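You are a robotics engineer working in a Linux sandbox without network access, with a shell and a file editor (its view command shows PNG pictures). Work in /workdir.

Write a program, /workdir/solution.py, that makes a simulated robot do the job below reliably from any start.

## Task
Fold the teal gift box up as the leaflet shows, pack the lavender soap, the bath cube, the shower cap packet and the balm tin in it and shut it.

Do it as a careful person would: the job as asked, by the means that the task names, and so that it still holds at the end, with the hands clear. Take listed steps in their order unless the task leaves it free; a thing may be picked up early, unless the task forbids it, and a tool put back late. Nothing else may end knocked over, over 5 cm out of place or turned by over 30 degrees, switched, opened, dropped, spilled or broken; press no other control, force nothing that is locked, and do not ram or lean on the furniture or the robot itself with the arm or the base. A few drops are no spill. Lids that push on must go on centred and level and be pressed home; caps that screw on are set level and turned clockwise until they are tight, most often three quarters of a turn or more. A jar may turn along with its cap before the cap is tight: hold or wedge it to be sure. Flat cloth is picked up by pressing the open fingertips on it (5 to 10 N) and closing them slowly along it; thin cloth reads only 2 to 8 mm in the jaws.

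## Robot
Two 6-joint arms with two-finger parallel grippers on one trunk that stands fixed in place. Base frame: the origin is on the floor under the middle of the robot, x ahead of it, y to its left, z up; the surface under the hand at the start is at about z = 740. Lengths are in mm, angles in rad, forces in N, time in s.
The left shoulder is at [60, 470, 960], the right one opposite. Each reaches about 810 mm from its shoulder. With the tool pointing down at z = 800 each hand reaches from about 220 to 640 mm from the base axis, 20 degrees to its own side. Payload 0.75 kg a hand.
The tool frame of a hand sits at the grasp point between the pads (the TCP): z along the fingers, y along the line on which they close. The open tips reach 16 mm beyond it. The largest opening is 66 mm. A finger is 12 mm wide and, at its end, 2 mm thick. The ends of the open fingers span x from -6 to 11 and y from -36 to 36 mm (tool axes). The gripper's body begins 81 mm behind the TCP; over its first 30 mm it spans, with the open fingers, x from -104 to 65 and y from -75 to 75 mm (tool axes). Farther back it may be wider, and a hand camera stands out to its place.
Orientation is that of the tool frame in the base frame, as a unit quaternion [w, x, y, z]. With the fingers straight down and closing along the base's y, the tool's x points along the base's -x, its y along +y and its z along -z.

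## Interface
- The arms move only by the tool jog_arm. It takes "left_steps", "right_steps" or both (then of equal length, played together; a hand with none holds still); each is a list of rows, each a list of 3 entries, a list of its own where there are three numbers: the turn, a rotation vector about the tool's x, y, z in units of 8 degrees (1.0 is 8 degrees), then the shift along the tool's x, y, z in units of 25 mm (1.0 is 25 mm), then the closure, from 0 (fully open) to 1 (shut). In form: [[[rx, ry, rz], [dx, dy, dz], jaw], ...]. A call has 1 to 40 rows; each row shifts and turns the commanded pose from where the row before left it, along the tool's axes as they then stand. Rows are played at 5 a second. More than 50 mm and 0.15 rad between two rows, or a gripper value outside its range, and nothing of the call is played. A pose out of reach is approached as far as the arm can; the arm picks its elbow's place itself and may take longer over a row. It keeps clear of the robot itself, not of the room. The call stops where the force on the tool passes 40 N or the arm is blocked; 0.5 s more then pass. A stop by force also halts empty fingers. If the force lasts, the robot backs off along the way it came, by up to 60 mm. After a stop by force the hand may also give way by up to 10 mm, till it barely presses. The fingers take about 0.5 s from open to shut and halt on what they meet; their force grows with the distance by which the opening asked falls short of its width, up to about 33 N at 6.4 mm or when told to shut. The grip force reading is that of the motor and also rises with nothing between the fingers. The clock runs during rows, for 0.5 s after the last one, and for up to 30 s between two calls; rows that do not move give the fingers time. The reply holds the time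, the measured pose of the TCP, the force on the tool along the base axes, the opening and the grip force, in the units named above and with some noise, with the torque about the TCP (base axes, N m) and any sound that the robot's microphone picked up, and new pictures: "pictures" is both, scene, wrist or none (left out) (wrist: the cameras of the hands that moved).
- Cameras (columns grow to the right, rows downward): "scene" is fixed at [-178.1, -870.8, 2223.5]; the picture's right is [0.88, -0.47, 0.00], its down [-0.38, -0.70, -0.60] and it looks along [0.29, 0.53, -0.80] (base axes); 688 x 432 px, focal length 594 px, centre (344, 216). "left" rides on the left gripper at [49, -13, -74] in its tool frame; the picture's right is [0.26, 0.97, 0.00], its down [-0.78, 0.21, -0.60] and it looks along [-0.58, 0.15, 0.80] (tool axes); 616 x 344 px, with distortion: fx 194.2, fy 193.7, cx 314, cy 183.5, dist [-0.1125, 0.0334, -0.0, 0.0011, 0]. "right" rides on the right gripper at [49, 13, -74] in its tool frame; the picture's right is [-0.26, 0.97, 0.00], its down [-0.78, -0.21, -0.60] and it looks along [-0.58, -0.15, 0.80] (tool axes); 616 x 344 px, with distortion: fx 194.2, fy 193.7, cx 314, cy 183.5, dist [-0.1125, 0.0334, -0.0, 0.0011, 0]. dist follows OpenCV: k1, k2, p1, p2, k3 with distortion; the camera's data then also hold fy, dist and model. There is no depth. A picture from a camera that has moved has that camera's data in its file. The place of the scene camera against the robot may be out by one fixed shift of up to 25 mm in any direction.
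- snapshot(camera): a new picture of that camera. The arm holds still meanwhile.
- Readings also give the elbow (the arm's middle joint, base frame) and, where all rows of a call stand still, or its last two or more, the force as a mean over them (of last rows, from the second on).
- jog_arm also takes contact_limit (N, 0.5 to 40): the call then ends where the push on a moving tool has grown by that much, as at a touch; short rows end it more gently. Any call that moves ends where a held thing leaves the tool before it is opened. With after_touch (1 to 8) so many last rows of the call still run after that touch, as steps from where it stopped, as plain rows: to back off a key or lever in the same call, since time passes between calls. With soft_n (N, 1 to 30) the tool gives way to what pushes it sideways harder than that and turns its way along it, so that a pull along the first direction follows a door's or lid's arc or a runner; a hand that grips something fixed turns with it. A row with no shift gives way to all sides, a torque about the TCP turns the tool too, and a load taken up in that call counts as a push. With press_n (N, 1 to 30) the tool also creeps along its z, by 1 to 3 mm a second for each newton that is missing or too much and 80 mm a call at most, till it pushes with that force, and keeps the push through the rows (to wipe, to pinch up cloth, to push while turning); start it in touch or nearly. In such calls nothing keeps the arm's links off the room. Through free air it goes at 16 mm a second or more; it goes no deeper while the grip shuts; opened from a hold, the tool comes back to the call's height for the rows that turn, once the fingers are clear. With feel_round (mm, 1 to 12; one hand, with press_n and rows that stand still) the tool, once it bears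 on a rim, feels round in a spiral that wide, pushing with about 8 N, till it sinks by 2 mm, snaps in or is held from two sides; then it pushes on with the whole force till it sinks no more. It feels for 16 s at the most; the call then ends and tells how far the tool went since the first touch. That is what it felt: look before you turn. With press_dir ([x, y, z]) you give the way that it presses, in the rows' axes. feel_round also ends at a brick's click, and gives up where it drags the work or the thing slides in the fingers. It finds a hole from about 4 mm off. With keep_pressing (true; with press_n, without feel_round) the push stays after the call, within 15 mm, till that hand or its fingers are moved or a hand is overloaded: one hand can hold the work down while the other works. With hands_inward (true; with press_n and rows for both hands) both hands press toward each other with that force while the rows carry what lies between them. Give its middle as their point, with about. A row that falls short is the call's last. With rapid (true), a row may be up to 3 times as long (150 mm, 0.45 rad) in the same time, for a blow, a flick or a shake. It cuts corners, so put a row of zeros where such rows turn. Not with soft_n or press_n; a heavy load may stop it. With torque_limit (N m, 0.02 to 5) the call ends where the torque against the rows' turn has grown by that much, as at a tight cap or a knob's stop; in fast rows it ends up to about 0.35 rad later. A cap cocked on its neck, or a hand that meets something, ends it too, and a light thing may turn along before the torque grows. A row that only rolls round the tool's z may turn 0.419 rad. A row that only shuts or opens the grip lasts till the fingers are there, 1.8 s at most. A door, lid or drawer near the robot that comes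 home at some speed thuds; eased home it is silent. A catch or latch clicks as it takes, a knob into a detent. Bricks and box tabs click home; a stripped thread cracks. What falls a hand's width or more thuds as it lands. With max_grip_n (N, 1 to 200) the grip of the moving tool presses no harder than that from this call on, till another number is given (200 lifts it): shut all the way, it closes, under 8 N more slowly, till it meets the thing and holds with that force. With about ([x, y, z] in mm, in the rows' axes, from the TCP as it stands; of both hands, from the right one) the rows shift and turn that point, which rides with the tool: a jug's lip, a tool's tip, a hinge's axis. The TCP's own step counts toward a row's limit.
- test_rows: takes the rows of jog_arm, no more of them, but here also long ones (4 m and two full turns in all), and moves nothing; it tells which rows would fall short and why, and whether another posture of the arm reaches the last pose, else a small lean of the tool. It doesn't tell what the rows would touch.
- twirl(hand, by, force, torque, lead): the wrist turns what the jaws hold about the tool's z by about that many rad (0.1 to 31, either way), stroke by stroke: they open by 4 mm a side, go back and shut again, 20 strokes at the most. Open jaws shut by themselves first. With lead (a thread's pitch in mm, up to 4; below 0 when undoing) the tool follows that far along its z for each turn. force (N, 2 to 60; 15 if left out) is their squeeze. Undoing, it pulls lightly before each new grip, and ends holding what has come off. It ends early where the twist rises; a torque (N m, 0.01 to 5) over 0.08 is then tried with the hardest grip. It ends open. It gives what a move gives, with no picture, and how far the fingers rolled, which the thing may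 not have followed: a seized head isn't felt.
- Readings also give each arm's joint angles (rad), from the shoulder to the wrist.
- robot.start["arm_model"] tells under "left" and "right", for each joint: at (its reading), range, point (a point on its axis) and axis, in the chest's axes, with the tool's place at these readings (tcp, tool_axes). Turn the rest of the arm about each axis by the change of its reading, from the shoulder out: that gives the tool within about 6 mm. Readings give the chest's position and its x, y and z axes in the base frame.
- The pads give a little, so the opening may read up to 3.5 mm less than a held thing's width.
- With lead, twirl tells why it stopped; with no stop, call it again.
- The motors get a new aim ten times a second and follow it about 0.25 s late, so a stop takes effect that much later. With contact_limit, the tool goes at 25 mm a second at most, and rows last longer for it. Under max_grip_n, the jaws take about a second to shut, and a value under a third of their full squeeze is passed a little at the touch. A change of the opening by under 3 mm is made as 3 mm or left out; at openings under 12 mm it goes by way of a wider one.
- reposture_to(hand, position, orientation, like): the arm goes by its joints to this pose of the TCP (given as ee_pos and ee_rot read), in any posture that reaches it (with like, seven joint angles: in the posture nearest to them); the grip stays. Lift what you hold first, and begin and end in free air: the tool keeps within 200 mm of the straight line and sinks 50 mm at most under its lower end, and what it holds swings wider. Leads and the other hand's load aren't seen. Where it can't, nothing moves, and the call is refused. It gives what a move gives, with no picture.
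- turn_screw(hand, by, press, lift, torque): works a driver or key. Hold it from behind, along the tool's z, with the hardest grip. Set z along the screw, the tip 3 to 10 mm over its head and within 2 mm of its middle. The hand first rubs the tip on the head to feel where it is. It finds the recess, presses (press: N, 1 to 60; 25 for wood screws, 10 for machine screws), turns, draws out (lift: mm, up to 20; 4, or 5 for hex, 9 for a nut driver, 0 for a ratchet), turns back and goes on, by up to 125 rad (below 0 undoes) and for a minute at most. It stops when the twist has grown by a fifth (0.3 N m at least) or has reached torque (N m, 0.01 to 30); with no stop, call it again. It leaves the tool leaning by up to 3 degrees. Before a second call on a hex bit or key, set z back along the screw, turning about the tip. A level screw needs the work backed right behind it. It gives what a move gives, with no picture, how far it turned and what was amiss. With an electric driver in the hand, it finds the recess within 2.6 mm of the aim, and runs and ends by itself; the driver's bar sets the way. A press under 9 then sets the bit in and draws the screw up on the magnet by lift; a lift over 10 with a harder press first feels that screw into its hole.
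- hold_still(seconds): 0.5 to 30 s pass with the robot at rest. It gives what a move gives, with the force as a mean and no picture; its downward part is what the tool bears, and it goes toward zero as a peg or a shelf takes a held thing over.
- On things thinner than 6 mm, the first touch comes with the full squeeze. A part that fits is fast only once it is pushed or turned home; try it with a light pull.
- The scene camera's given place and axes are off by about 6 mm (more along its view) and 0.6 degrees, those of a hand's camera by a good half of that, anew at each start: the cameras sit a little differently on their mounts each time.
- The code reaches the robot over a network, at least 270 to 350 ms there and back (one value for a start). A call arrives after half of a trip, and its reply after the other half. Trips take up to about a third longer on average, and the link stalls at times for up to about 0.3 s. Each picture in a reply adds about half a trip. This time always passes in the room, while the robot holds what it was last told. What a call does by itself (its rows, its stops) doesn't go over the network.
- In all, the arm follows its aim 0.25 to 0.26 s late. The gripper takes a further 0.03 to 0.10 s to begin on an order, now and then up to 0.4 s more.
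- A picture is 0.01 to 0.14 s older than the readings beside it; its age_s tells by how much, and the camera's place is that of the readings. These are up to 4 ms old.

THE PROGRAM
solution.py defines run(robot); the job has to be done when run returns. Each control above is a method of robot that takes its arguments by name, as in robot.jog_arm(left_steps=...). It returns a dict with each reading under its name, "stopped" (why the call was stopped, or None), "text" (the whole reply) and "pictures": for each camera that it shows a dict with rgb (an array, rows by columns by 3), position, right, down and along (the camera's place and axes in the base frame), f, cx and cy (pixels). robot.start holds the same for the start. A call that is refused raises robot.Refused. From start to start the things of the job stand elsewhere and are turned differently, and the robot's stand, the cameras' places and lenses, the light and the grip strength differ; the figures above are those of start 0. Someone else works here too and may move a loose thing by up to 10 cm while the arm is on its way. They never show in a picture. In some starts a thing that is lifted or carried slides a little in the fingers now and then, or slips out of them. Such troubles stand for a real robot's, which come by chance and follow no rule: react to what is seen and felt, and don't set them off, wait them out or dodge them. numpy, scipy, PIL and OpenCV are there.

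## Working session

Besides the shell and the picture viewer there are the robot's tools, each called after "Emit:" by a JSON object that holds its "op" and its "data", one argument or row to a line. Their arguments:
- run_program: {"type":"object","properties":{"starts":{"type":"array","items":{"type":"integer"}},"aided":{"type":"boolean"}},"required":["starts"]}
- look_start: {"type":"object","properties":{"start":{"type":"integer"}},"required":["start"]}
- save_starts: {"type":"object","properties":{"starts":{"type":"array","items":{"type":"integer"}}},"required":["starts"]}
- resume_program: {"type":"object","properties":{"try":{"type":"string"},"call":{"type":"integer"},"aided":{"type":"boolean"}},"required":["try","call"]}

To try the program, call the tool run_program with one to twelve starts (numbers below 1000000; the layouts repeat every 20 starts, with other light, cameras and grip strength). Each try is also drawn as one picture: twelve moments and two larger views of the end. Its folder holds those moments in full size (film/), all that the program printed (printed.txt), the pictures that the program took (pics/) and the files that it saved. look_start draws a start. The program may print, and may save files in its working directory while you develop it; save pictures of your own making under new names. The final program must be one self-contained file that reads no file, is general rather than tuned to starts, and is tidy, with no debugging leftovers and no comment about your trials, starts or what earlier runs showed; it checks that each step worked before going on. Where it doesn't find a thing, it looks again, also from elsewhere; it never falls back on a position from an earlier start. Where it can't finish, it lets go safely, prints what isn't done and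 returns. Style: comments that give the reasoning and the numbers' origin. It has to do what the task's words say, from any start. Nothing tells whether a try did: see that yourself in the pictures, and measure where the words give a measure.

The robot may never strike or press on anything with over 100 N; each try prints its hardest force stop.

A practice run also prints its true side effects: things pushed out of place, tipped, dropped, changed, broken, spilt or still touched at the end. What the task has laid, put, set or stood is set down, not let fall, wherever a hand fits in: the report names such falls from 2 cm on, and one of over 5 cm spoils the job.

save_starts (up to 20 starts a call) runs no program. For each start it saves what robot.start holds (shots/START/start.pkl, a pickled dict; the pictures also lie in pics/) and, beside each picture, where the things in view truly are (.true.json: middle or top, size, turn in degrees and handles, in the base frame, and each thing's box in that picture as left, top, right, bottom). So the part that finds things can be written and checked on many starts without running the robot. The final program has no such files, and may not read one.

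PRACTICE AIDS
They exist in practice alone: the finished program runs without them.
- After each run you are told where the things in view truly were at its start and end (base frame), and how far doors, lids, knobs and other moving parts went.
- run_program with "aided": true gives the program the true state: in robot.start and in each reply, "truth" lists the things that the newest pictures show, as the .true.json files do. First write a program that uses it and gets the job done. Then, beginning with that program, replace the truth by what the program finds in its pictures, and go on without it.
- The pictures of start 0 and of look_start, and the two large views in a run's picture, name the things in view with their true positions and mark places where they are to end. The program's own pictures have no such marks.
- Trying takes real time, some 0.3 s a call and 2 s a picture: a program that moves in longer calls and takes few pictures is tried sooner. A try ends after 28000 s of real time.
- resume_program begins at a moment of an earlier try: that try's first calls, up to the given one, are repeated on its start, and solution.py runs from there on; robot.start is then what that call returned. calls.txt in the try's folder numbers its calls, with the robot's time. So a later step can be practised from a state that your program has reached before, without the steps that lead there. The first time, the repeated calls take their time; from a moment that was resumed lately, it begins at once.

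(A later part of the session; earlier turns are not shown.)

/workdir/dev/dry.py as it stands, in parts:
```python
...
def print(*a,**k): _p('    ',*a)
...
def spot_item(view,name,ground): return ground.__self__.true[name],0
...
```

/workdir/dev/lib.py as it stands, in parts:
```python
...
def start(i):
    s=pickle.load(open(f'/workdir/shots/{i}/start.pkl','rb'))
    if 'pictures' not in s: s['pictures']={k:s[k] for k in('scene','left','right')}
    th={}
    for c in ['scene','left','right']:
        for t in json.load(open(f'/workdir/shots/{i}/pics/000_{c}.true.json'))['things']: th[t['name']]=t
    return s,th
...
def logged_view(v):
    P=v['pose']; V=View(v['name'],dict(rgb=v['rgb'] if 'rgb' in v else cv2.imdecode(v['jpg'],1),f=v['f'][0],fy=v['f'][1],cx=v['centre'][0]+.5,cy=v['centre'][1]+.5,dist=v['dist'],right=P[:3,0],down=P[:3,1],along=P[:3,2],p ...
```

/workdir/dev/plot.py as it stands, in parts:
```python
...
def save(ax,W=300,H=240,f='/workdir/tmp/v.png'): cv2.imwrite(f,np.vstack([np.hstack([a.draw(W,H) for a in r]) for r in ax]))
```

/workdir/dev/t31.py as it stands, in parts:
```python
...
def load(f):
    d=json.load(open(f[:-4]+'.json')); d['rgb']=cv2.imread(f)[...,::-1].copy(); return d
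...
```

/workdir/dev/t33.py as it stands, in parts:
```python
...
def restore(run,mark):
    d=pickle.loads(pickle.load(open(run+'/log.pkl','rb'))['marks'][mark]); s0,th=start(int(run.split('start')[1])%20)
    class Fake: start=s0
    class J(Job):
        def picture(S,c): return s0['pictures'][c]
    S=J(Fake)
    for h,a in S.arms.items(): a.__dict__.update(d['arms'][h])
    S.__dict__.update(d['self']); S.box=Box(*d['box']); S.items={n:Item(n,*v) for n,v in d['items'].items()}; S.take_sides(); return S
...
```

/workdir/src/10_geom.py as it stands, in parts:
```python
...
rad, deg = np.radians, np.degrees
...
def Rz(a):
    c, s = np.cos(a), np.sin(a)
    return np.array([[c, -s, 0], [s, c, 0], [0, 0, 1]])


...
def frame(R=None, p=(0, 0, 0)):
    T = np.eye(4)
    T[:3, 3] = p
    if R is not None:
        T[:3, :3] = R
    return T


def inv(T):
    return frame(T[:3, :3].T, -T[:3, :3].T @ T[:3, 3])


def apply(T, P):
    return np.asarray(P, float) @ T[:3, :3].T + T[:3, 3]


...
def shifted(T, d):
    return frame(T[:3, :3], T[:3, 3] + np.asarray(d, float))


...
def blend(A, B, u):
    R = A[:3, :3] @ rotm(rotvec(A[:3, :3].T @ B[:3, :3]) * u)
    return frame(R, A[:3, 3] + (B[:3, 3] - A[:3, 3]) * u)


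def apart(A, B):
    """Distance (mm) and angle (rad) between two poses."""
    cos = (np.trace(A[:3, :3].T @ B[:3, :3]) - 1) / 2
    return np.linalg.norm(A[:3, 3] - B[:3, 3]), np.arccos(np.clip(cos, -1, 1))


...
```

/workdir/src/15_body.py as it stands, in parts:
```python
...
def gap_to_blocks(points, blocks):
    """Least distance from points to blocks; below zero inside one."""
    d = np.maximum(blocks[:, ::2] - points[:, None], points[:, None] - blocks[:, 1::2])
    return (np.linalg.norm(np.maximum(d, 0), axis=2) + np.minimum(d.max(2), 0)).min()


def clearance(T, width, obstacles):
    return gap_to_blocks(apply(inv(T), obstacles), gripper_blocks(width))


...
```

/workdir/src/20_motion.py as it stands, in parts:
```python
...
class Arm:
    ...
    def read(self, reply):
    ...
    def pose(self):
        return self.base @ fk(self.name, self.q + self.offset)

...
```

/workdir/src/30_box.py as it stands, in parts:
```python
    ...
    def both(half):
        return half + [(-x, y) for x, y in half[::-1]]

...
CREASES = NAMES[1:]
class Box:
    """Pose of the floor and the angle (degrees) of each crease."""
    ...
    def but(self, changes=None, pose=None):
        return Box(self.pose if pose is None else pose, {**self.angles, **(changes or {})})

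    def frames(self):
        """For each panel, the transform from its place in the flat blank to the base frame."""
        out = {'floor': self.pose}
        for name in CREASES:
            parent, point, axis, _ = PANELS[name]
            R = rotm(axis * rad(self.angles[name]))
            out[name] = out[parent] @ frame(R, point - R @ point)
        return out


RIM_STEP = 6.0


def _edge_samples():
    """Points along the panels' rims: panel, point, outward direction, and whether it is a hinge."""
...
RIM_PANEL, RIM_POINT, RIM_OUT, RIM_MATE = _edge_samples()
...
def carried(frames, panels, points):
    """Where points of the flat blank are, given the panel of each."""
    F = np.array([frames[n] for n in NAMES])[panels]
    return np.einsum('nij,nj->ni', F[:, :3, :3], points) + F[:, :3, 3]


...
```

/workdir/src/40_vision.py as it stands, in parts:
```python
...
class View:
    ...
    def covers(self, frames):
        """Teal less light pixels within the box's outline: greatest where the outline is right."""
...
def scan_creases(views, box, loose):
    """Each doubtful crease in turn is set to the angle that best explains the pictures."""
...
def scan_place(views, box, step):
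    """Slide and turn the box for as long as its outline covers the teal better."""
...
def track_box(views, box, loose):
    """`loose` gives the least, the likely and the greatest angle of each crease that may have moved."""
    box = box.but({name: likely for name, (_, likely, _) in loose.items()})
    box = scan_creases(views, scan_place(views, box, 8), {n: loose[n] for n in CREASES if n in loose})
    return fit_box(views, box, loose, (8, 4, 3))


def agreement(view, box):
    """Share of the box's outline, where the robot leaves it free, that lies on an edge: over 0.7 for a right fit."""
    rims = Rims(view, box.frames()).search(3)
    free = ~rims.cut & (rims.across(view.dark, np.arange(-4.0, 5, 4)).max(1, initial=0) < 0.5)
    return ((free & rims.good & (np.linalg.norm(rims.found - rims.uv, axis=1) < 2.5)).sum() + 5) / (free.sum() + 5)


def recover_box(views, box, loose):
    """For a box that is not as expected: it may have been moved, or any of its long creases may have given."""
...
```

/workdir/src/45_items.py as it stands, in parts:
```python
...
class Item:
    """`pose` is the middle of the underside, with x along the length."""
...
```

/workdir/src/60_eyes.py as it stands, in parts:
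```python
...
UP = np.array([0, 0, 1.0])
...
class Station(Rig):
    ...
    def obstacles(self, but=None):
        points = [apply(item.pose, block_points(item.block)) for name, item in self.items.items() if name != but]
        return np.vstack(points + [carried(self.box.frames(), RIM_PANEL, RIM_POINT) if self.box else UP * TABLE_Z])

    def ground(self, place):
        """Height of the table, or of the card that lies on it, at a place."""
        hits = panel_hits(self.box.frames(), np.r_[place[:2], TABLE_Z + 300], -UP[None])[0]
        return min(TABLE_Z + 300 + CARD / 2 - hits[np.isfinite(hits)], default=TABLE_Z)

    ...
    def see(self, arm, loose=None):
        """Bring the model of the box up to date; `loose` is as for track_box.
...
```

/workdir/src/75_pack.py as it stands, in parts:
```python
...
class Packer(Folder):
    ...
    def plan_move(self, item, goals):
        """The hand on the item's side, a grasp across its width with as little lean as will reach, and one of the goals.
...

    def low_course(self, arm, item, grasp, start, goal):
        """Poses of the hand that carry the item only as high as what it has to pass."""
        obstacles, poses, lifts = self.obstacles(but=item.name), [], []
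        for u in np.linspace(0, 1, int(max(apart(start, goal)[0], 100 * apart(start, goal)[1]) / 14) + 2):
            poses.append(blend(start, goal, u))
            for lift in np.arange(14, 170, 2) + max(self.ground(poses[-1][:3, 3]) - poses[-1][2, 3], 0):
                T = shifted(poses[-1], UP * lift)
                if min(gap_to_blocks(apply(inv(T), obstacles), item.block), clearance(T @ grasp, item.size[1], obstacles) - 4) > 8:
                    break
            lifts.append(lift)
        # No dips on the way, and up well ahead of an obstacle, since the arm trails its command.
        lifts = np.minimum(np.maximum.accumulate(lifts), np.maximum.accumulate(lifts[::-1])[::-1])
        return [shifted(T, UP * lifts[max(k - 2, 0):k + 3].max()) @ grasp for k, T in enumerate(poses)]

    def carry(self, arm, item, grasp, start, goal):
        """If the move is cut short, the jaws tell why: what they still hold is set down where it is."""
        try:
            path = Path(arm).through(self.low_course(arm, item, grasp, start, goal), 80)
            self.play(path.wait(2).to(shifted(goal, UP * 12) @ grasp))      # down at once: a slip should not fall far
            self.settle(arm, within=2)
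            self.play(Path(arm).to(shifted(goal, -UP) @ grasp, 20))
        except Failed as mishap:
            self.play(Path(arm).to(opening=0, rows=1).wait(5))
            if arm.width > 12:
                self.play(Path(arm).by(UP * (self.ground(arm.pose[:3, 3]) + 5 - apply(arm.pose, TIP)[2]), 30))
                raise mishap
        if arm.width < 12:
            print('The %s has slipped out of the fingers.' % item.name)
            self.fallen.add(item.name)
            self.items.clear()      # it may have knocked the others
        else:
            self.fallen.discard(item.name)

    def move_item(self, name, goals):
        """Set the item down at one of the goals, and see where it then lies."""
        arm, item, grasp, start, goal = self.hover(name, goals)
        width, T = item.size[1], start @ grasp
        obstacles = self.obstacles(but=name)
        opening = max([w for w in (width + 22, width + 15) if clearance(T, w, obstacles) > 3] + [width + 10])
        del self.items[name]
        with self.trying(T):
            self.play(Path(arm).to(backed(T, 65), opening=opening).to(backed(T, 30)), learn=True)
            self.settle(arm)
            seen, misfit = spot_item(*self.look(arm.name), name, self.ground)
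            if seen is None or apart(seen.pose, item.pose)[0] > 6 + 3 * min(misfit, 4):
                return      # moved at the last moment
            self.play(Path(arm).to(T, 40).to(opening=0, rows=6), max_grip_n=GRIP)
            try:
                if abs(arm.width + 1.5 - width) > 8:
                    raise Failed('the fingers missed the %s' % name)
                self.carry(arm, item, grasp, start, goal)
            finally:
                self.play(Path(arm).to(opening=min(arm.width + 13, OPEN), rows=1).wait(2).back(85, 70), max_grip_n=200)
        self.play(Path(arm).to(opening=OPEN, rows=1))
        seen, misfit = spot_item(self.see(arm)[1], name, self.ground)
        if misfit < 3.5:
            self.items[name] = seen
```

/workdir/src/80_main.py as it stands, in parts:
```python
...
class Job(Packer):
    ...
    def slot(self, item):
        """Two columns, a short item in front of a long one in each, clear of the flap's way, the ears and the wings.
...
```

```bash
cd /workdir; cat > dev/t41.py <<'E'
exec(open('dev/t33.py').read().split("if __name__")[0])
run='runs/065_start406'
L=pickle.load(open(run+'/log.pkl','rb'))
S=restore(run,'flap')
name='bath cube'
s=L['shots'][58]; t=s['truth'][name]; S.box=Box(*s['fit'])
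S.items['lavender soap']=Item('lavender soap',frame(Rz(np.pi/2),(429,32,742)))
it=Item(name,frame(Rz(rad(t['yaw'])),(539,-450,740))); S.items[name]=it
goals=[S.slot(it)@frame(Rz(y)) for y in (np.pi/2,-np.pi/2)]
S.arms['right'].goal=s['tools']['right'][0]
arm,grasp,start_,goal=S.plan_move(it,goals)
C=S.low_course(arm,it,grasp,start_,goal)
true=S.box.but({'back':16,'lid':-1,'flap':80})
ob=S.obstacles(but=name)
for T in C:
    I=T@inv(grasp)
    print(I[:3,3].round(),T[:3,2].round(2),T[:3,0].round(2),'item gap %.0f hand gap %.0f'%(gap_to_blocks(apply(inv(I),ob),it.block),clearance(T,34,ob)))
E
python3 dev/t41.py
```

```text
[ 539. -450.  754.] [ 0.   0.4 -0.9] [-0.  -0.9 -0.4] item gap 69 hand gap 50
[ 535. -437.  754.] [ 0.   0.4 -0.9] [-0.  -0.9 -0.4] item gap 82 hand gap 55
[ 530. -424.  754.] [ 0.   0.4 -0.9] [-0.  -0.9 -0.4] item gap 95 hand gap 58
[ 526. -411.  754.] [ 0.   0.4 -0.9] [-0.  -0.9 -0.4] item gap 108 hand gap 63
[ 522. -398.  754.] [ 0.   0.4 -0.9] [-0.  -0.9 -0.4] item gap 120 hand gap 71
[ 517. -385.  754.] [ 0.   0.4 -0.9] [-0.  -0.9 -0.4] item gap 133 hand gap 80
[ 513. -372.  754.] [ 0.   0.4 -0.9] [-0.  -0.9 -0.4] item gap 142 hand gap 89
[ 509. -359.  754.] [ 0.   0.4 -0.9] [-0.  -0.9 -0.4] item gap 129 hand gap 100
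[ 505. -346.  754.] [ 0.   0.4 -0.9] [-0.  -0.9 -0.4] item gap 115 hand gap 95
[ 500. -333.  754.] [ 0.   0.4 -0.9] [-0.  -0.9 -0.4] item gap 102 hand gap 87
[ 496. -320.  754.] [ 0.   0.4 -0.9] [-0.  -0.9 -0.4] item gap 89 hand gap 80
[ 492. -307.  754.] [ 0.   0.4 -0.9] [-0.  -0.9 -0.4] item gap 77 hand gap 74
[ 487. -294.  755.] [ 0.   0.4 -0.9] [-0.  -0.9 -0.4] item gap 64 hand gap 65
[ 483. -281.  755.] [ 0.   0.4 -0.9] [-0.  -0.9 -0.4] item gap 52 hand gap 52
[ 479. -268.  755.] [ 0.   0.4 -0.9] [-0.  -0.9 -0.4] item gap 41 hand gap 40
[ 474. -255.  853.] [ 0.   0.4 -0.9] [-0.  -0.9 -0.4] item gap 30 hand gap 43
[ 470. -242.  853.] [ 0.   0.4 -0.9] [-0.  -0.9 -0.4] item gap 18 hand gap 31
[ 466. -229.  855.] [ 0.   0.4 -0.9] [-0.  -0.9 -0.4] item gap 12 hand gap 23
[ 461. -217.  855.] [ 0.   0.4 -0.9] [-0.  -0.9 -0.4] item gap 11 hand gap 17
[ 457. -204.  855.] [ 0.   0.4 -0.9] [-0.  -0.9 -0.4] item gap 12 hand gap 14
[ 453. -191.  855.] [ 0.   0.4 -0.9] [-0.  -0.9 -0.4] item gap 12 hand gap 20
[ 449. -178.  855.] [ 0.   0.4 -0.9] [-0.  -0.9 -0.4] item gap 19 hand gap 23
[ 444. -165.  851.] [ 0.   0.4 -0.9] [-0.  -0.9 -0.4] item gap 20 hand gap 22
[ 440. -152.  846.] [ 0.   0.4 -0.9] [-0.  -0.9 -0.4] item gap 21 hand gap 22
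[ 436. -139.  840.] [ 0.   0.4 -0.9] [-0.  -0.9 -0.4] item gap 24 hand gap 23
[ 431. -126.  835.] [ 0.   0.4 -0.9] [-0.  -0.9 -0.4] item gap 27 hand gap 25
[ 427. -113.  825.] [ 0.   0.4 -0.9] [-0.  -0.9 -0.4] item gap 31 hand gap 23
[ 423. -100.  818.] [ 0.   0.4 -0.9] [-0.  -0.9 -0.4] item gap 35 hand gap 22
[418. -87. 812.] [ 0.   0.4 -0.9] [-0.  -0.9 -0.4] item gap 40 hand gap 22
[414. -74. 807.] [ 0.   0.4 -0.9] [-0.  -0.9 -0.4] item gap 46 hand gap 24
[410. -61. 779.] [ 0.   0.4 -0.9] [-0.  -0.9 -0.4] item gap 20 hand gap 22
[405. -48. 778.] [ 0.   0.4 -0.9] [-0.  -0.9 -0.4] item gap 19 hand gap 26
[401. -35. 778.] [ 0.   0.4 -0.9] [-0.  -0.9 -0.4] item gap 15 hand gap 18
[397. -22. 778.] [ 0.   0.4 -0.9] [-0.  -0.9 -0.4] item gap 15 hand gap 15
[392.  -9. 778.] [ 0.   0.4 -0.9] [-0.  -0.9 -0.4] item gap 14 hand gap 16
[388.   4. 778.] [ 0.   0.4 -0.9] [-0.  -0.9 -0.4] item gap 14 hand gap 12
[384.  17. 778.] [ 0.   0.4 -0.9] [-0.  -0.9 -0.4] item gap 16 hand gap 12
[380.  30. 778.] [ 0.   0.4 -0.9] [-0.  -0.9 -0.4] item gap 18 hand gap 16
[375.  43. 778.] [ 0.   0.4 -0.9] [-0.  -0.9 -0.4] item gap 21 hand gap 21
[371.  56. 774.] [ 0.   0.4 -0.9] [-0.  -0.9 -0.4] item gap 22 hand gap 23
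[367.  69. 768.] [ 0.   0.4 -0.9] [-0.  -0.9 -0.4] item gap 25 hand gap 21
[362.  82. 760.] [ 0.   0.4 -0.9] [-0.  -0.9 -0.4] item gap 29 hand gap 19
[358.  95. 756.] [ 0.   0.4 -0.9] [-0.  -0.9 -0.4] item gap 27 hand gap 16
```

```bash
cd /workdir; cat runs/065_start406/printed.txt | head -30; cat > solution.py <<'E'
def run(robot):
    print(robot.start['right_ee_pos'], robot.start['right_ft_force'], robot.start['right_width'])
    for c in ('scene','right','left'):
        r=robot.snapshot(camera=c)
        if c=='scene':
            for t in r['truth']:
                if 'now' in t and any(k in t['name'] for k in ('lid','back wall')): print(t['name'],t['now'])
                elif 'now' not in t: print(t['name'],t.get('centre'),t.get('yaw'),t.get('tilt'))
E
```

```text
The bath cube has slipped out of the fingers.
Trying again: the lavender soap lies where no hand can take it
The lavender soap has slipped out of the fingers.
Trying again: the bath cube would not show clearly
Trying again: a move was cut short: out of reach
NOT DONE not everything is packed
```

Emit:
{"op": "resume_program", "data": {
  "try": "065_start406",
  "call": 477,
  "aided": true
}}

```text
start 406: the program ran to its end; ended at 1557 s after 3 calls; force stops 0; side effects: gift cube is still touched; picture: runs/066_start406/film.png
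truly, at the start (base frame, mm): teal gift box middle [438.0, 40.0, 741.0], turned 154.0 degrees; lavender soap middle [570.0, 424.0, 751.0], turned 150.0 degrees; teal gift box inside top [438.0, 39.0, 742.0], turned 154.0 degrees; bath cube middle [426.0, -335.0, 752.0], turned 83.0 degrees; shower cap packet middle [689.0, -149.0, 749.0], turned 41.0 degrees; balm tin middle [380.0, 306.0, 750.0], turned -169.0 degrees; teal gift box right front ear middle [375.0, 189.0, 741.0], turned to -0.0 degrees (shut 90.0, open 0.0); teal gift box inner wall middle [509.0, 186.0, 741.0], turned to -0.0 degrees (shut 90.0, open 0.0); teal gift box wall top middle [497.0, 161.0, 741.0], turned to -0.0 degrees (shut 90.0, open 0.0); teal gift box front wall middle [484.0, 135.0, 741.0], turned to -0.0 degrees (shut 90.0, open 0.0); teal gift box right side middle [328.0, 93.0, 741.0], turned to 0.0 degrees (shut 90.0, open 0.0); teal gift box right lid wing middle [245.0, -101.0, 741.0], turned to 0.0 degrees (shut 90.0, open 0.0); teal gift box right back ear middle [283.0, -2.0, 741.0], turned to 0.0 degrees (shut 90.0, open 0.0); teal gift box lid middle [348.0, -147.0, 741.0], turned to 0.0 degrees (shut 90.0, open 0.0); teal gift box back wall middle [392.0, -55.0, 741.0], turned to -0.0 degrees (shut 90.0, open 0.0); teal gift box lid flap middle [305.0, -235.0, 741.0], turned to 0.0 degrees (shut 90.0, open 0.0)
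truly, at the end (base frame, mm): teal gift box middle [378.0, 117.0, 741.0], turned 177.0 degrees; lavender soap middle [412.0, 87.0, 753.0], turned 87.0 degrees; teal gift box inside top [378.0, 115.0, 742.0], turned 177.0 degrees; bath cube middle [441.0, -169.0, 848.0], turned 89.0 degrees; balm tin middle [406.0, 509.0, 750.0], turned -142.0 degrees; teal gift box lid flap middle [364.0, -152.0, 818.0], turned to 91.5 degrees (shut 90.0, open 0.0); teal gift box left lid wing middle [457.0, -88.0, 797.0], turned to 97.3 degrees (shut 90.0, open 0.0); teal gift box lid middle [368.0, -86.0, 777.0], turned to -1.0 degrees (shut 90.0, open 0.0); teal gift box right lid wing middle [278.0, -79.0, 797.0], turned to 98.3 degrees (shut 90.0, open 0.0); teal gift box back wall middle [373.0, 12.0, 748.0], turned to 16.7 degrees (shut 90.0, open 0.0); teal gift box left back ear middle [443.0, 36.0, 767.0], turned to 90.9 degrees (shut 90.0, open 0.0); teal gift box wall top middle [382.0, 194.0, 793.0], turned to 85.6 degrees (shut 90.0, open 0.0); teal gift box front wall middle [382.0, 196.0, 767.0], turned to 89.5 degrees (shut 90.0, open 0.0); teal gift box inner wall middle [382.0, 191.0, 768.0], turned to 93.6 degrees (shut 90.0, open 0.0); teal gift box right back ear middle [306.0, 44.0, 767.0], turned to 93.0 degrees (shut 90.0, open 0.0); teal gift box right side middle [282.0, 122.0, 767.0], turned to 89.0 degrees (shut 90.0, open 0.0)
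truly, parts that move: teal gift box right front ear turns from 90 (shut) to 0 (open) degrees: -0 at the start, -34.3 to 146.9 on the way, 89.6 at the end; teal gift box inner wall turns from 90 (shut) to 0 (open) degrees: -0 at the start, -0 to 134.8 on the way, 93.6 at the end; teal gift box wall top turns from 90 (shut) to 0 (open) degrees: -0 at the start, -0.2 to 87.7 on the way, 85.6 at the end; teal gift box front wall turns from 90 (shut) to 0 (open) degrees: -0 at the start, -0.2 to 90.5 on the way, 89.5 at the end; teal gift box right side turns from 90 (shut) to 0 (open) degrees: 0 at the start, 0 to 151.7 on the way, 89 at the end; teal gift box right lid wing turns from 90 (shut) to 0 (open) degrees: 0 at the start, -0.1 to 172 on the way, 98.3 at the end; teal gift box right back ear turns from 90 (shut) to 0 (open) degrees: 0 at the start, -34.3 to 156.8 on the way, 93 at the end; teal gift box lid turns from 90 (shut) to 0 (open) degrees: 0 at the start, -2.1 to 0.4 on the way, -1 at the end
[440.5, -173.4, 868.7] [-9.4, -7.9, 1.5] 33.1
teal gift box [378.0, 116.0, 741.0] 177.0 0
lavender soap [412.0, 86.0, 753.0] 87.0 0
teal gift box inside None 177.0 None
bath cube [440.0, -169.0, 848.0] 89.0 0
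shower cap packet [518.0, -558.0, 749.0] -2.0 0
balm tin [406.0, 509.0, 750.0] -142.0 0
teal gift box lid flap 91.5
teal gift box left lid wing 97.3
teal gift box lid -1.0
teal gift box right lid wing 98.3
teal gift box back wall 16.7
```

```bash
cd /workdir; ls runs/066_start406/pics; python3 - <<'E'
from PIL import Image
import glob
f=sorted(glob.glob('runs/066_start406/pics/*.png'))[-3:]
print(f)
ims=[Image.open(x) for x in f]
W=Image.new('RGB',(1232+10,700+344))
for x,im in zip(f,ims):
    if 'scene' in x: W.paste(im.crop((200,100,500,300)).resize((1050,700),Image.LANCZOS),(0,0))
    elif 'right' in x: W.paste(im,(0,700))
    else: W.paste(im,(626,700))
W.save('tmp/v.png')
E
```

```text
537_scene.json
537_scene.png
538_right.json
538_right.png
539_left.json
539_left.png
['runs/066_start406/pics/537_scene.png', 'runs/066_start406/pics/538_right.png', 'runs/066_start406/pics/539_left.png']
```

View /workdir/tmp/v.png

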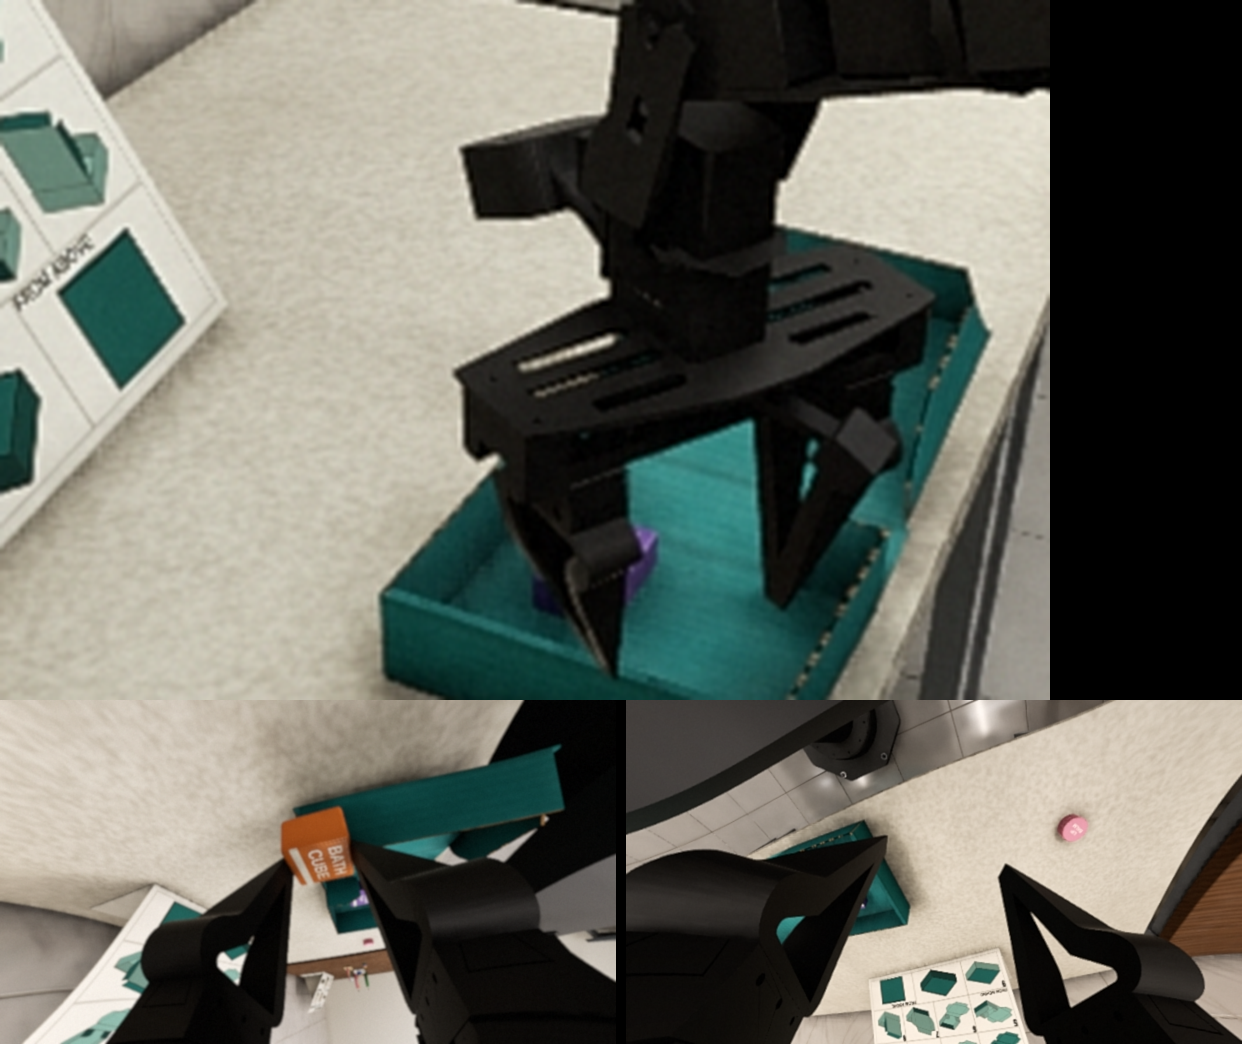

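```bash
cd /workdir; cat src/40_vision.py
```

```text
# --------------------------------------------------------------------------
# Pictures
# --------------------------------------------------------------------------
class View:
    """One picture with its camera; `pose` is the camera's (x right, y down, z along)."""

    def __init__(self, name, data):
        self.name = name
        self.rgb = data['rgb']
        self.f = np.array([data['f'], data.get('fy', data['f'])])
        self.centre = np.array([data['cx'], data['cy']]) - 0.5     # pixel middles are whole numbers
        self.dist = np.array(data.get('dist', np.zeros(5)), float)
        U, _, V = np.linalg.svd(np.array([data['right'], data['down'], data['along']]).T)
        self.given = self.pose = frame(U @ V, data['position'])
        image = self.rgb.astype(np.float32)
        self.red = image[..., 0].copy()
        image = cv2.GaussianBlur(image, (0, 0), 0.7)
        self.hsv = cv2.cvtColor(image, cv2.COLOR_RGB2HSV)
        r, g, b = cv2.split(image)
        teal = (g - r > 0.25 * g + 5) & (b > 0.6 * g) & (b < 1.45 * g)
        dark = (np.maximum(np.maximum(r, g), b) < 70) & ~teal       # the robot
        self.teal, self.dark = teal.astype(np.float32), dark.astype(np.float32)
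        self.light = 1 - self.teal - self.dark
        # The card's cut edges are tan: thin lines of red within the teal.
        disc = cv2.getStructuringElement(cv2.MORPH_ELLIPSE, (9, 9))
        within = cv2.erode(cv2.morphologyEx(self.teal, cv2.MORPH_CLOSE, disc), np.ones((3, 3)))
        self.tan = cv2.GaussianBlur(cv2.morphologyEx(r, cv2.MORPH_TOPHAT, disc) * within, (0, 0), 0.8)

    def project(self, P, pose=None):
        """Pixels of points, and which of them are in the picture."""
        X = apply(inv(self.pose if pose is None else pose), P)
        z = np.maximum(X[..., 2], 1e-3)
        x, y = X[..., 0] / z, X[..., 1] / z
        r2 = np.minimum(x * x + y * y, 9)
        k1, k2, p1, p2, k3 = self.dist
        gain = 1 + r2 * (k1 + r2 * (k2 + r2 * k3))
        gain = gain + 2 * np.clip(p1 * y + p2 * x, -0.1, 0.1)
        uv = np.stack([x * gain + p2 * r2, y * gain + p1 * r2], -1) * self.f + self.centre
        size = np.array(self.rgb.shape[1::-1])
        return np.clip(uv, -1e4, 1e4), (X[..., 2] > 10) & np.all((uv > 1) & (uv < size - 2), -1)

    def ray(self, uv):
        flat = cv2.undistortPoints(np.array([[(uv - self.centre) / self.f]]), np.eye(3), self.dist)[0, 0]
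        return self.pose[:3, :3] @ unit(np.r_[flat, 1])

    def sample(self, image, uv, outside=0.0):
        uv = uv.astype(np.float32)
        if uv.ndim == 2:
            return self.sample(image, uv[:, None], outside)[:, 0]
        return cv2.remap(image, uv[..., 0], uv[..., 1], cv2.INTER_LINEAR, borderValue=outside)

    def covers(self, frames):
        """Teal less light pixels within the box's outline: greatest where the outline is right."""
        uv, seen = self.project(carried(frames, OUTLINE_PANEL, OUTLINE_POINT))
        mask = np.zeros(self.teal.shape, np.uint8)
        for i in np.unique(OUTLINE_PANEL[seen]):
            cv2.fillPoly(mask, [np.int32(uv[OUTLINE_PANEL == i] * 8)], 1, shift=3)
        return (cv2.mean(self.teal, mask)[0] - cv2.mean(self.light, mask)[0]) * cv2.countNonZero(mask)


class Rims:
    """The rim points of a box that a view should show: on its outline, or as a cut edge before other card."""

    def __init__(self, view, frames, pose=None, among=slice(None)):
        pose = view.pose if pose is None else pose
        eye, panel, local = pose[:3, 3], RIM_PANEL[among], RIM_POINT[among]
        P = carried(frames, panel, local)
        out, face = carried(frames, panel, local + RIM_OUT[among]) - P, carried(frames, panel, local + (0, 0, 1)) - P
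        along = np.cross(face, out)
        depth = np.linalg.norm(P - eye, axis=1)
        pixel = (depth / view.f[0])[:, None]
        # `away` is across the line of sight and off the panel; the outer of the card's two faces makes the outline.
        away = unit(np.cross(along, P - eye))
        away *= np.where((away * out).sum(1) < 0, -1, 1)[:, None]
        lift = np.sign((face * away).sum(1))[:, None] * CARD / 2
        n, i = len(P), np.arange(len(P))
        hits = panel_hits(frames, eye, unit(np.vstack([P + face * lift + away * d * pixel for d in (2.5, -1.5)]) - eye))
        hits[n + i, panel] = np.inf
        outline, hidden = np.isinf(hits[:n].min(1)), hits[n:].min(1) < depth - 4
        cut = ~outline & (RIM_MATE[among] < 0) & (hits[:n].min(1) > depth + 8) & \
            ((out * (eye - P)).sum(1) / depth * CARD > 0.8 * pixel[:, 0])
        lift[cut] = 0
        P = P + face * lift
        uv, seen = view.project(P, pose)
        keep = seen & ~hidden & (outline | cut)
        self.view, self.panel, self.cut = view, panel[keep], cut[keep]
        self.local, self.uv = (local + lift * (0, 0, 1))[keep], uv[keep]
        self.tangent = view.project((P + along * 0.5)[keep], pose)[0] - self.uv
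        n = unit(self.tangent[:, ::-1] * (1, -1))
        self.normal = n * np.sign(((view.project((P + away * 0.5)[keep], pose)[0] - self.uv) * n).sum(1))[:, None]

    def across(self, image, steps, outside=0.0, aside=0.0):
        """The image along each point's normal."""
        line = (self.uv + aside * unit(self.tangent))[:, None] + steps[None, :, None] * self.normal[:, None]
        return self.view.sample(image, line, outside) if len(line) else np.zeros(line.shape[:2])

    def on_cuts(self):
        """Pixels of tan line that lie under the model's cut edges."""
        tan = np.clip(self.across(self.view.tan, np.arange(-1.0, 2)).mean(1) / 30 - 0.25, 0, 1)
        return (tan * self.cut * np.linalg.norm(self.tangent, axis=1)).sum() * 2 * RIM_STEP

    def search(self, reach):
        """Look along each normal for the step from teal to a light background, or for the tan line."""
        view = self.view
        s = np.arange(-reach - 3, reach + 3.01, 0.5)
        red = self.across(view.red, s, np.nan)
        step = np.nan_to_num(red[:, 8:-4] - red[:, 4:-8])
        fits = (self.across(view.teal, s[:-12]) > 0.5) & (self.across(view.light, s[12:]) > 0.5) & (step > 25)
        s = s[6:-6]
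        line = np.mean([self.across(view.tan, s, aside=d) for d in (-2, 0, 2)], 0)
        strength = np.where(self.cut[:, None], line, step)
        fits = np.where(self.cut[:, None], line > 12, fits)
        k = np.argmax(strength * fits * np.exp(-0.5 * (s / reach) ** 2), 1)
        i = np.arange(len(k))
        self.good = fits[i, k] & (k > 0) & (k < len(s) - 1)
        k = np.clip(k, 1, len(s) - 2)
        a, b, c = strength[i, k - 1], strength[i, k], strength[i, k + 1]
        # Blur draws a step 0.2 px into the darker card.
        d = s[k] + 0.5 * np.clip(0.5 * (a - c) / np.minimum(a - 2 * b + c, -1e-6), -1, 1) + 0.2 * ~self.cut
        self.found = self.uv + d[:, None] * self.normal
        return self

    def misses(self, frames, pose=None):
        """Pixels by which the model's rims lie outside those found."""
        g = self.good
        return ((self.view.project(carried(frames, self.panel[g], self.local[g]), pose)[0] - self.found[g]) * self.normal[g]).sum(1)


def locate_camera(view, box, reaches):
    """Camera pose that lays the box's rims on the picture, and its weight matrix: None if too few of the rims agree."""
    pose, frames = view.pose, box.frames()
    loose = np.array([100, 100, 100, 20, 20, 20.0])     # mrad, mm: only there to keep poor views solvable
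    for reach in reaches:
        rims = Rims(view, frames, pose).search(reach)
        if rims.good.sum() < 25:
            return pose, None
        fit = least_squares(lambda x: np.r_[rims.misses(frames, pose @ twist(x)), x / loose * reach / 10],
                            np.zeros(6), loss='cauchy', f_scale=reach / 6, x_scale=loose, max_nfev=12)
        pose = pose @ twist(fit.x)
    agree = (np.abs(fit.fun[:-6]) < 0.7).sum()
    return pose, fit.jac[:-6].T @ fit.jac[:-6] if agree > max(60, len(rims.uv) / 2) else None


def find_blank(views, near=None, cell=4.0):
    """Rough pose of the flat blank: its outline is tried against the teal on the table.

    One close view shows too little to tell the blank's ends apart, so it is only searched `near` a known pose."""
    xs, ys = np.arange(-100, 1000, cell), np.arange(-800, 800, cell)
    grid = np.stack([*np.meshgrid(xs, ys), np.full((len(ys), len(xs)), TABLE_Z)], -1)
    vote = np.zeros(grid.shape[:2], np.float32)
    for view in views:
        uv, seen = view.project(grid)
        vote += seen * view.sample(view.teal - view.light, uv) * (1.0 if view.name == 'scene' else 0.3)
    half, best = int(370 / cell), (-np.inf,)
    vote = cv2.copyMakeBorder(vote, half, half, half, half, cv2.BORDER_CONSTANT, value=0)
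    within = None if near is None else np.uint8(np.linalg.norm(grid - near[:3, 3], axis=2) < 70)
    for yaw in rad(np.arange(0, 360, 3.0)) if near is None else yaw_of(near) + rad(np.arange(-14, 15, 2.0)):
        shape = np.zeros((2 * half + 1,) * 2, np.uint8)
        for *_, outline in PANELS.values():
            cv2.fillConvexPoly(shape, np.int32(np.round(outline @ Rz(yaw)[:2, :2].T / cell + half)), 1)
        shape = 2.0 * shape - cv2.dilate(shape, np.ones((13, 13)))      # -1 in a band around it
        _, score, _, (i, j) = cv2.minMaxLoc(cv2.matchTemplate(vote, shape.astype(np.float32), cv2.TM_CCORR), within)
        best = max(best, (score, xs[i], ys[j], yaw))
    return on_table(*best[1:])


PLACE = {'x': frame(None, (1, 0, 0)), 'y': frame(None, (0, 1, 0))}


def scan_creases(views, box, loose):
    """Each doubtful crease in turn is set to the angle that best explains the pictures."""
    for sweep in range(2 if len(loose) > 1 else 1):
        for name, (low, likely, high) in loose.items():
            def merit(angle):
                frames = box.but({name: angle}).frames()
                seen = sum(v.covers(frames) + (v.name != 'scene' and 4 * Rims(v, frames, among=RIM_MOVED[name]).on_cuts())
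                           for v in views)
                return seen - 60 * np.log(1 + ((angle - likely) / (3 + (high - low) / 25)) ** 2)

            box = box.but({name: max(np.linspace(low, high, int((high - low) / 2) + 3), key=merit)})
    return box


def scan_place(views, box, step):
    """Slide and turn the box for as long as its outline covers the teal better."""
    def merit(T):
        return sum(v.covers(box.but(pose=T).frames()) * (10 if v.name == 'scene' else 1) for v in views)

    pose = box.pose
    while step > 2:
        moves = [frame(Rz(a * step / 200), (x * step, y * step, 0)) for x, y, a in np.vstack([np.zeros(3), np.eye(3), -np.eye(3)])]
        best = int(np.argmax([merit(pose @ M) for M in moves]))
        pose, step = pose @ moves[best], step if best else step / 2
    return box.but(pose=pose)


def fit_box(views, box, loose, reaches):
    """Lay the box's rims on the edges in the pictures; each camera may give by what the calibration leaves."""
    names = list(loose)
    spread = np.r_[10, 10, 50, [min((high - low) / 4, 4) for low, _, high in loose.values()],
                   np.tile([1.0, 1, 1, 0.3, 0.3, 0.3], len(views))]

    def varied(x):
        return box.but({n: box.angles[n] + d for n, d in zip(names, x[3:])}, box.pose @ frame(Rz(x[2] / 1000), (x[0], x[1], 0)))

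    def cameras(x):
        return [v.pose @ twist(d) for v, d in zip(views, x[3 + len(names):].reshape(-1, 6))]

    x = np.zeros(len(spread))
    for reach in reaches:
        rims = [Rims(v, varied(x).frames(), T).search(reach if v.name != 'scene' else 2.5) for v, T in zip(views, cameras(x))]

        def errors(x):
            frames = varied(x).frames()
            return np.concatenate([r.misses(frames, T) for r, T in zip(rims, cameras(x))] + [x / spread * reach / 6])

        x = least_squares(errors, x, loss='cauchy', f_scale=reach / 4, x_scale=spread, max_nfev=6).x
    return varied(x)


def track_box(views, box, loose):
    """`loose` gives the least, the likely and the greatest angle of each crease that may have moved."""
    box = box.but({name: likely for name, (_, likely, _) in loose.items()})
    box = scan_creases(views, scan_place(views, box, 8), {n: loose[n] for n in CREASES if n in loose})
    return fit_box(views, box, loose, (8, 4, 3))


def agreement(view, box):
    """Share of the box's outline, where the robot leaves it free, that lies on an edge: over 0.7 for a right fit."""
    rims = Rims(view, box.frames()).search(3)
    free = ~rims.cut & (rims.across(view.dark, np.arange(-4.0, 5, 4)).max(1, initial=0) < 0.5)
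    return ((free & rims.good & (np.linalg.norm(rims.found - rims.uv, axis=1) < 2.5)).sum() + 5) / (free.sum() + 5)


def recover_box(views, box, loose):
    """For a box that is not as expected: it may have been moved, or any of its long creases may have given."""
    wide = {n: (-6, box.angles[n], 104) for n in ('front', 'back', 'lid', 'side+', 'side-')} | loose
    wide = {n: (min(wide[n][0], -6), *wide[n][1:]) for n in CREASES if n in wide}
    moved = (scan_place(views[:1], box.but(pose=box.pose @ frame(Rz(yaw))), 32) for yaw in (0, -0.4, 0.4))
    fits = [track_box(views, max(moved, key=lambda b: views[0].covers(b.frames())), loose)]
    box = scan_creases(views, box, wide)
    return fits + [track_box(views, box, {n: (low, box.angles[n], high) for n, (low, _, high) in wide.items()})]


def telling(view, box, what, pose=None):
    """How firmly a view pins down a crease or the box's place: rim points, weighed by how far a degree or mm moves them.

    In a picture that was taken, only points that lie on an edge count; from another `pose`, all that the fingers leave free."""
    if what in PLACE:
        rims, nudged = Rims(view, box.frames(), pose), box.but(pose=box.pose @ PLACE[what])
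    else:
        rims, nudged = Rims(view, box.frames(), pose, RIM_MOVED[what]), box.but({what: box.angles[what] + 1})
    shift = ((view.project(carried(nudged.frames(), rims.panel, rims.local), pose)[0] - rims.uv) * rims.normal).sum(1)
    weight = np.minimum(shift ** 2, 0.5) * np.where(rims.cut, 0.3, 1)       # tan lines are often broken or unlit
    if pose is None:
        return weight @ (rims.search(3).good & (np.linalg.norm(rims.found - rims.uv, axis=1) < 1.5))
    return weight @ (rims.across(view.dark, np.arange(-8.0, 9, 8)).max(1, initial=0) < 0.5)
```

```bash
cd /workdir; python3 - <<'E'
import re
p='src/75_pack.py'; s=open(p).read()
old=s[s.index('    def low_course'):s.index('    def carry')]
new='''    def low_course(self, arm, item, grasp, start, goal):
        """Poses of the hand that carry the item only as high as what it has to pass.

        It may slide in the fingers till it hangs by its top, and must not catch the light box even then."""
        obstacles, card, poses, lifts = self.obstacles(but=item.name), self.box.rims(), [], []
        hanging = item.block - (0, 0, 0, 0, item.size[2], 0)
        for u in np.linspace(0, 1, int(max(apart(start, goal)[0], 100 * apart(start, goal)[1]) / 14) + 2):
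            poses.append(blend(start, goal, u))
            for lift in np.arange(14, 170, 2) + max(self.ground(poses[-1][:3, 3]) - poses[-1][2, 3], 0):
                T = shifted(poses[-1], UP * lift)
                if min(gap_to_blocks(apply(inv(T), obstacles), item.block), gap_to_blocks(apply(inv(T), card), hanging),
                       clearance(T @ grasp, item.size[1], obstacles) - 4) > 8:
                    break
            lifts.append(lift)
        # No dips on the way, and up well ahead of an obstacle, since the arm trails its command.
        lifts = np.minimum(np.maximum.accumulate(lifts), np.maximum.accumulate(lifts[::-1])[::-1])
        return [shifted(T, UP * lifts[max(k - 2, 0):k + 3].max()) @ grasp for k, T in enumerate(poses)]

'''
s=s.replace(old,new)
s=s.replace('''        seen, misfit = spot_item(self.see(arm)[1], name, self.ground)
        if misfit < 3.5:''','''        before = self.box.pose
        seen, misfit = spot_item(self.see(arm)[1], name, self.ground)
        if apart(self.box.pose, before)[0] > 10:
            self.items.clear()      # they have gone with the box, or been pushed by it
        if misfit < 3.5:''')
open(p,'w').write(s)
p='src/30_box.py'; s=open(p).read()
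s=s.replace('''        return out


RIM_STEP''','''        return out

    def rims(self):
        return carried(self.frames(), RIM_PANEL, RIM_POINT)


RIM_STEP''')
open(p,'w').write(s)
p='src/60_eyes.py'; s=open(p).read()
s=s.replace("carried(self.box.frames(), RIM_PANEL, RIM_POINT) if self.box","self.box.rims() if self.box")
open(p,'w').write(s)
p='src/40_vision.py'; s=open(p).read()
old=s[s.index("    moved = (scan_place(views[:1]"):s.index("def telling")]
new='''    moved = max((scan_place(views[:1], box.but(pose=box.pose @ frame(Rz(yaw))), 32) for yaw in (0, -0.4, 0.4)),
                key=lambda b: views[0].covers(b.frames()))
    bent = [scan_creases(views, b, wide) for b in (box, moved)]
    return [track_box(views, moved, loose)] + \\
        [track_box(views, b, {n: (low, b.angles[n], high) for n, (low, _, high) in wide.items()}) for b in bent]


'''
s=s.replace(old,new)
s=s.replace('it may have been moved, or any of its long creases may have given."""','it may have been moved, any of its long creases may have given, or both."""')
open(p,'w').write(s)
E
cat dev/lib.py | head -40; cat dev/show.py
```

```text
import glob,pickle,json,sys,time
for _f in sorted(glob.glob('/workdir/src/[1-8]*.py')): exec(compile(open(_f).read(),_f,'exec'))
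np.set_printoptions(precision=1,suppress=True,linewidth=200)
def start(i):
    s=pickle.load(open(f'/workdir/shots/{i}/start.pkl','rb'))
    if 'pictures' not in s: s['pictures']={k:s[k] for k in('scene','left','right')}
    th={}
    for c in ['scene','left','right']:
        for t in json.load(open(f'/workdir/shots/{i}/pics/000_{c}.true.json'))['things']: th[t['name']]=t
    return s,th
def draw(view,box,k=1,pose=None,col=(0,0,255),im=None):
    if im is None: im=cv2.resize(view.rgb[...,::-1],None,fx=k,fy=k,interpolation=cv2.INTER_CUBIC)
    F=box.frames()
    for n in NAMES:
        O=PANELS[n][3]; P=np.vstack([a+(b-a)*np.linspace(0,1,12)[:,None] for a,b in zip(O,np.roll(O,-1,0))])
        P=apply(F[n],np.c_[P,0*P[:,0]+CARD/2]); uv,ok=view.project(P,pose); uv=np.int32(((uv+.5)*k-.5)*8)
        for i in range(len(P)-1):
            if ok[i] and ok[i+1]: cv2.line(im,tuple(map(int,uv[i])),tuple(map(int,uv[i+1])),col,1,cv2.LINE_AA,3)
    return im
def logged_view(v):
    P=v['pose']; V=View(v['name'],dict(rgb=v['rgb'] if 'rgb' in v else cv2.imdecode(v['jpg'],1),f=v['f'][0],fy=v['f'][1],cx=v['centre'][0]+.5,cy=v['centre'][1]+.5,dist=v['dist'],right=P[:3,0],down=P[:3,1],along=P[:3,2],position=P[:3,3])); return V
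# usage: show.py RUN k [k...]  -> tmp/v.png : logged views with the fitted model (red) and true angles (green)
exec(open('/workdir/dev/lib.py').read())
o=pickle.load(open(sys.argv[1]+'/log.pkl','rb')); ims=[]
for k in map(int,sys.argv[2:]):
    s=o['shots'][k]
    for v in s['views']:
        V=logged_view(v); z=2 if V.name=='scene' else 1
        im=cv2.resize(((V.rgb[...,::-1]/255.)**.75*255).astype('u1'),None,fx=z,fy=z,interpolation=cv2.INTER_CUBIC)
        b=Box(*s['fit'])
        if any(abs(b.angles[n]-a)>4 for n,a in s['ang'].items()): draw(V,b.but(s['ang']),z,col=(0,255,0),im=im)
        draw(V,b,z,im=im)
        if z==2:
            c=(V.project(apply(b.pose,(0,50,0)))[0]*2).astype(int); x0=int(np.clip(c[0]-308,0,im.shape[1]-616)); y0=int(np.clip(c[1]-172,0,im.shape[0]-344)); im=im[y0:y0+344,x0:x0+616].copy()
        cv2.putText(im,'%d:%s %s'%(k,s['tag'],V.name),(3,14),0,.5,(0,0,255),1); ims.append(im)
while len(ims)%2: ims.append(ims[0]*0)
cv2.imwrite('/workdir/tmp/v.png',np.vstack([np.hstack(ims[r:r+2]) for r in range(0,len(ims),2)]))
```

```bash
cd /workdir; python3 dev/t41.py | awk 'NR%2==0' | cut -c1-20,55-; cat > dev/t42.py <<'E'
exec(open('dev/t33.py').read().split("if __name__")[0])
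run='runs/065_start406'
L=pickle.load(open(run+'/log.pkl','rb'))
s=L['shots'][59]; V=[logged_view(v) for v in s['views']]; guess=Box(*s['box'])
t=time.time()
for b in recover_box(V,guess,{}): print(b.pose[:2,3],round(agreement(V[0],b),2),{n:round(b.angles[n]) for n in ('front','back','lid','side+','side-')})
print(time.time()-t,s['ang'])
E
python3 dev/t42.py
```

```text
[ 535. -437.  754.] item gap 82 hand gap 55
[ 526. -411.  754.] item gap 108 hand gap 63
[ 517. -385.  754.] item gap 133 hand gap 80
[ 509. -359.  754.] item gap 129 hand gap 100
[ 500. -333.  754.] item gap 102 hand gap 87
[ 492. -307.  754.] item gap 77 hand gap 74
[ 483. -281.  755.] item gap 52 hand gap 52
[ 474. -255.  877.] item gap 44 hand gap 56
[ 466. -229.  877.] item gap 34 hand gap 42
[ 457. -204.  877.] item gap 34 hand gap 36
[ 449. -178.  877.] item gap 37 hand gap 44
[ 440. -152.  864.] item gap 35 hand gap 38
[ 431. -126.  835.] item gap 27 hand gap 25
[ 423. -100.  818.] item gap 35 hand gap 22
[414. -74. 807.] [ 0m gap 46 hand gap 24
[405. -48. 791.] [ 0m gap 22 hand gap 31
[397. -22. 791.] [ 0m gap 21 hand gap 21
[388.   4. 778.] [ 0m gap 14 hand gap 12
[380.  30. 778.] [ 0m gap 18 hand gap 16
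[371.  56. 774.] [ 0m gap 22 hand gap 23
[362.  82. 760.] [ 0m gap 29 hand gap 19
[335.9 453.6] 0.61 {'front': 87, 'back': 20, 'lid': -5, 'side+': 90, 'side-': 87}
[331.2 407.1] 0.96 {'front': 68, 'back': 9, 'lid': -12, 'side+': 97, 'side-': 88}
[334.3 425.2] 0.62 {'front': 79, 'back': 1, 'lid': -1, 'side+': 89, 'side-': 90}
7.184252738952637 {'flap': 82.6, 'wing-': 97.3, 'lid': -2.2, 'ear_b+': 93.0, 'wing+': 98.2, 'side+': 89.0, 'ear_b-': 90.9, 'back': 1.9, 'top': 85.6, 'side-': 89.0, 'inner': 93.6, 'front': 89.5}
```

```bash
cd /workdir; python3 - <<'E'
p='src/40_vision.py'; s=open(p).read()
old=s[s.index("def recover_box"):s.index("def telling")]
new='''def recover_box(views, box, loose):
    """For a box that is not as expected: it may have been moved, any of its long creases may have given, or both."""
    wide = {n: (-6, box.angles[n], 104) for n in ('front', 'back', 'lid', 'side+', 'side-')} | loose
    wide = {n: (min(wide[n][0], -6), *wide[n][1:]) for n in CREASES if n in wide}
    moved = (scan_place(views[:1], box.but(pose=box.pose @ frame(Rz(yaw))), 32) for yaw in (0, -0.4, 0.4))
    fits = [track_box(views, max(moved, key=lambda b: views[0].covers(b.frames())), loose)]
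    pose = box.pose
    for _ in range(2):      # angles that were scanned at a wrong place mean little, so they are scanned again
        bent = scan_creases(views, box.but(pose=pose), wide)
        fits.append(track_box(views, bent, {n: (low, bent.angles[n], high) for n, (low, _, high) in wide.items()}))
        pose = fits[-1].pose
    return fits


'''
s=s.replace(old,new)
open(p,'w').write(s)
E
python3 dev/t42.py
```

```text
[335.9 453.6] 0.61 {'front': 87, 'back': 20, 'lid': -5, 'side+': 90, 'side-': 87}
[331.2 407.1] 0.96 {'front': 68, 'back': 9, 'lid': -12, 'side+': 97, 'side-': 88}
[332.2 406.7] 0.91 {'front': 75, 'back': 2, 'lid': -2, 'side+': 89, 'side-': 90}
7.137197017669678 {'flap': 82.6, 'wing-': 97.3, 'lid': -2.2, 'ear_b+': 93.0, 'wing+': 98.2, 'side+': 89.0, 'ear_b-': 90.9, 'back': 1.9, 'top': 85.6, 'side-': 89.0, 'inner': 93.6, 'front': 89.5}
```

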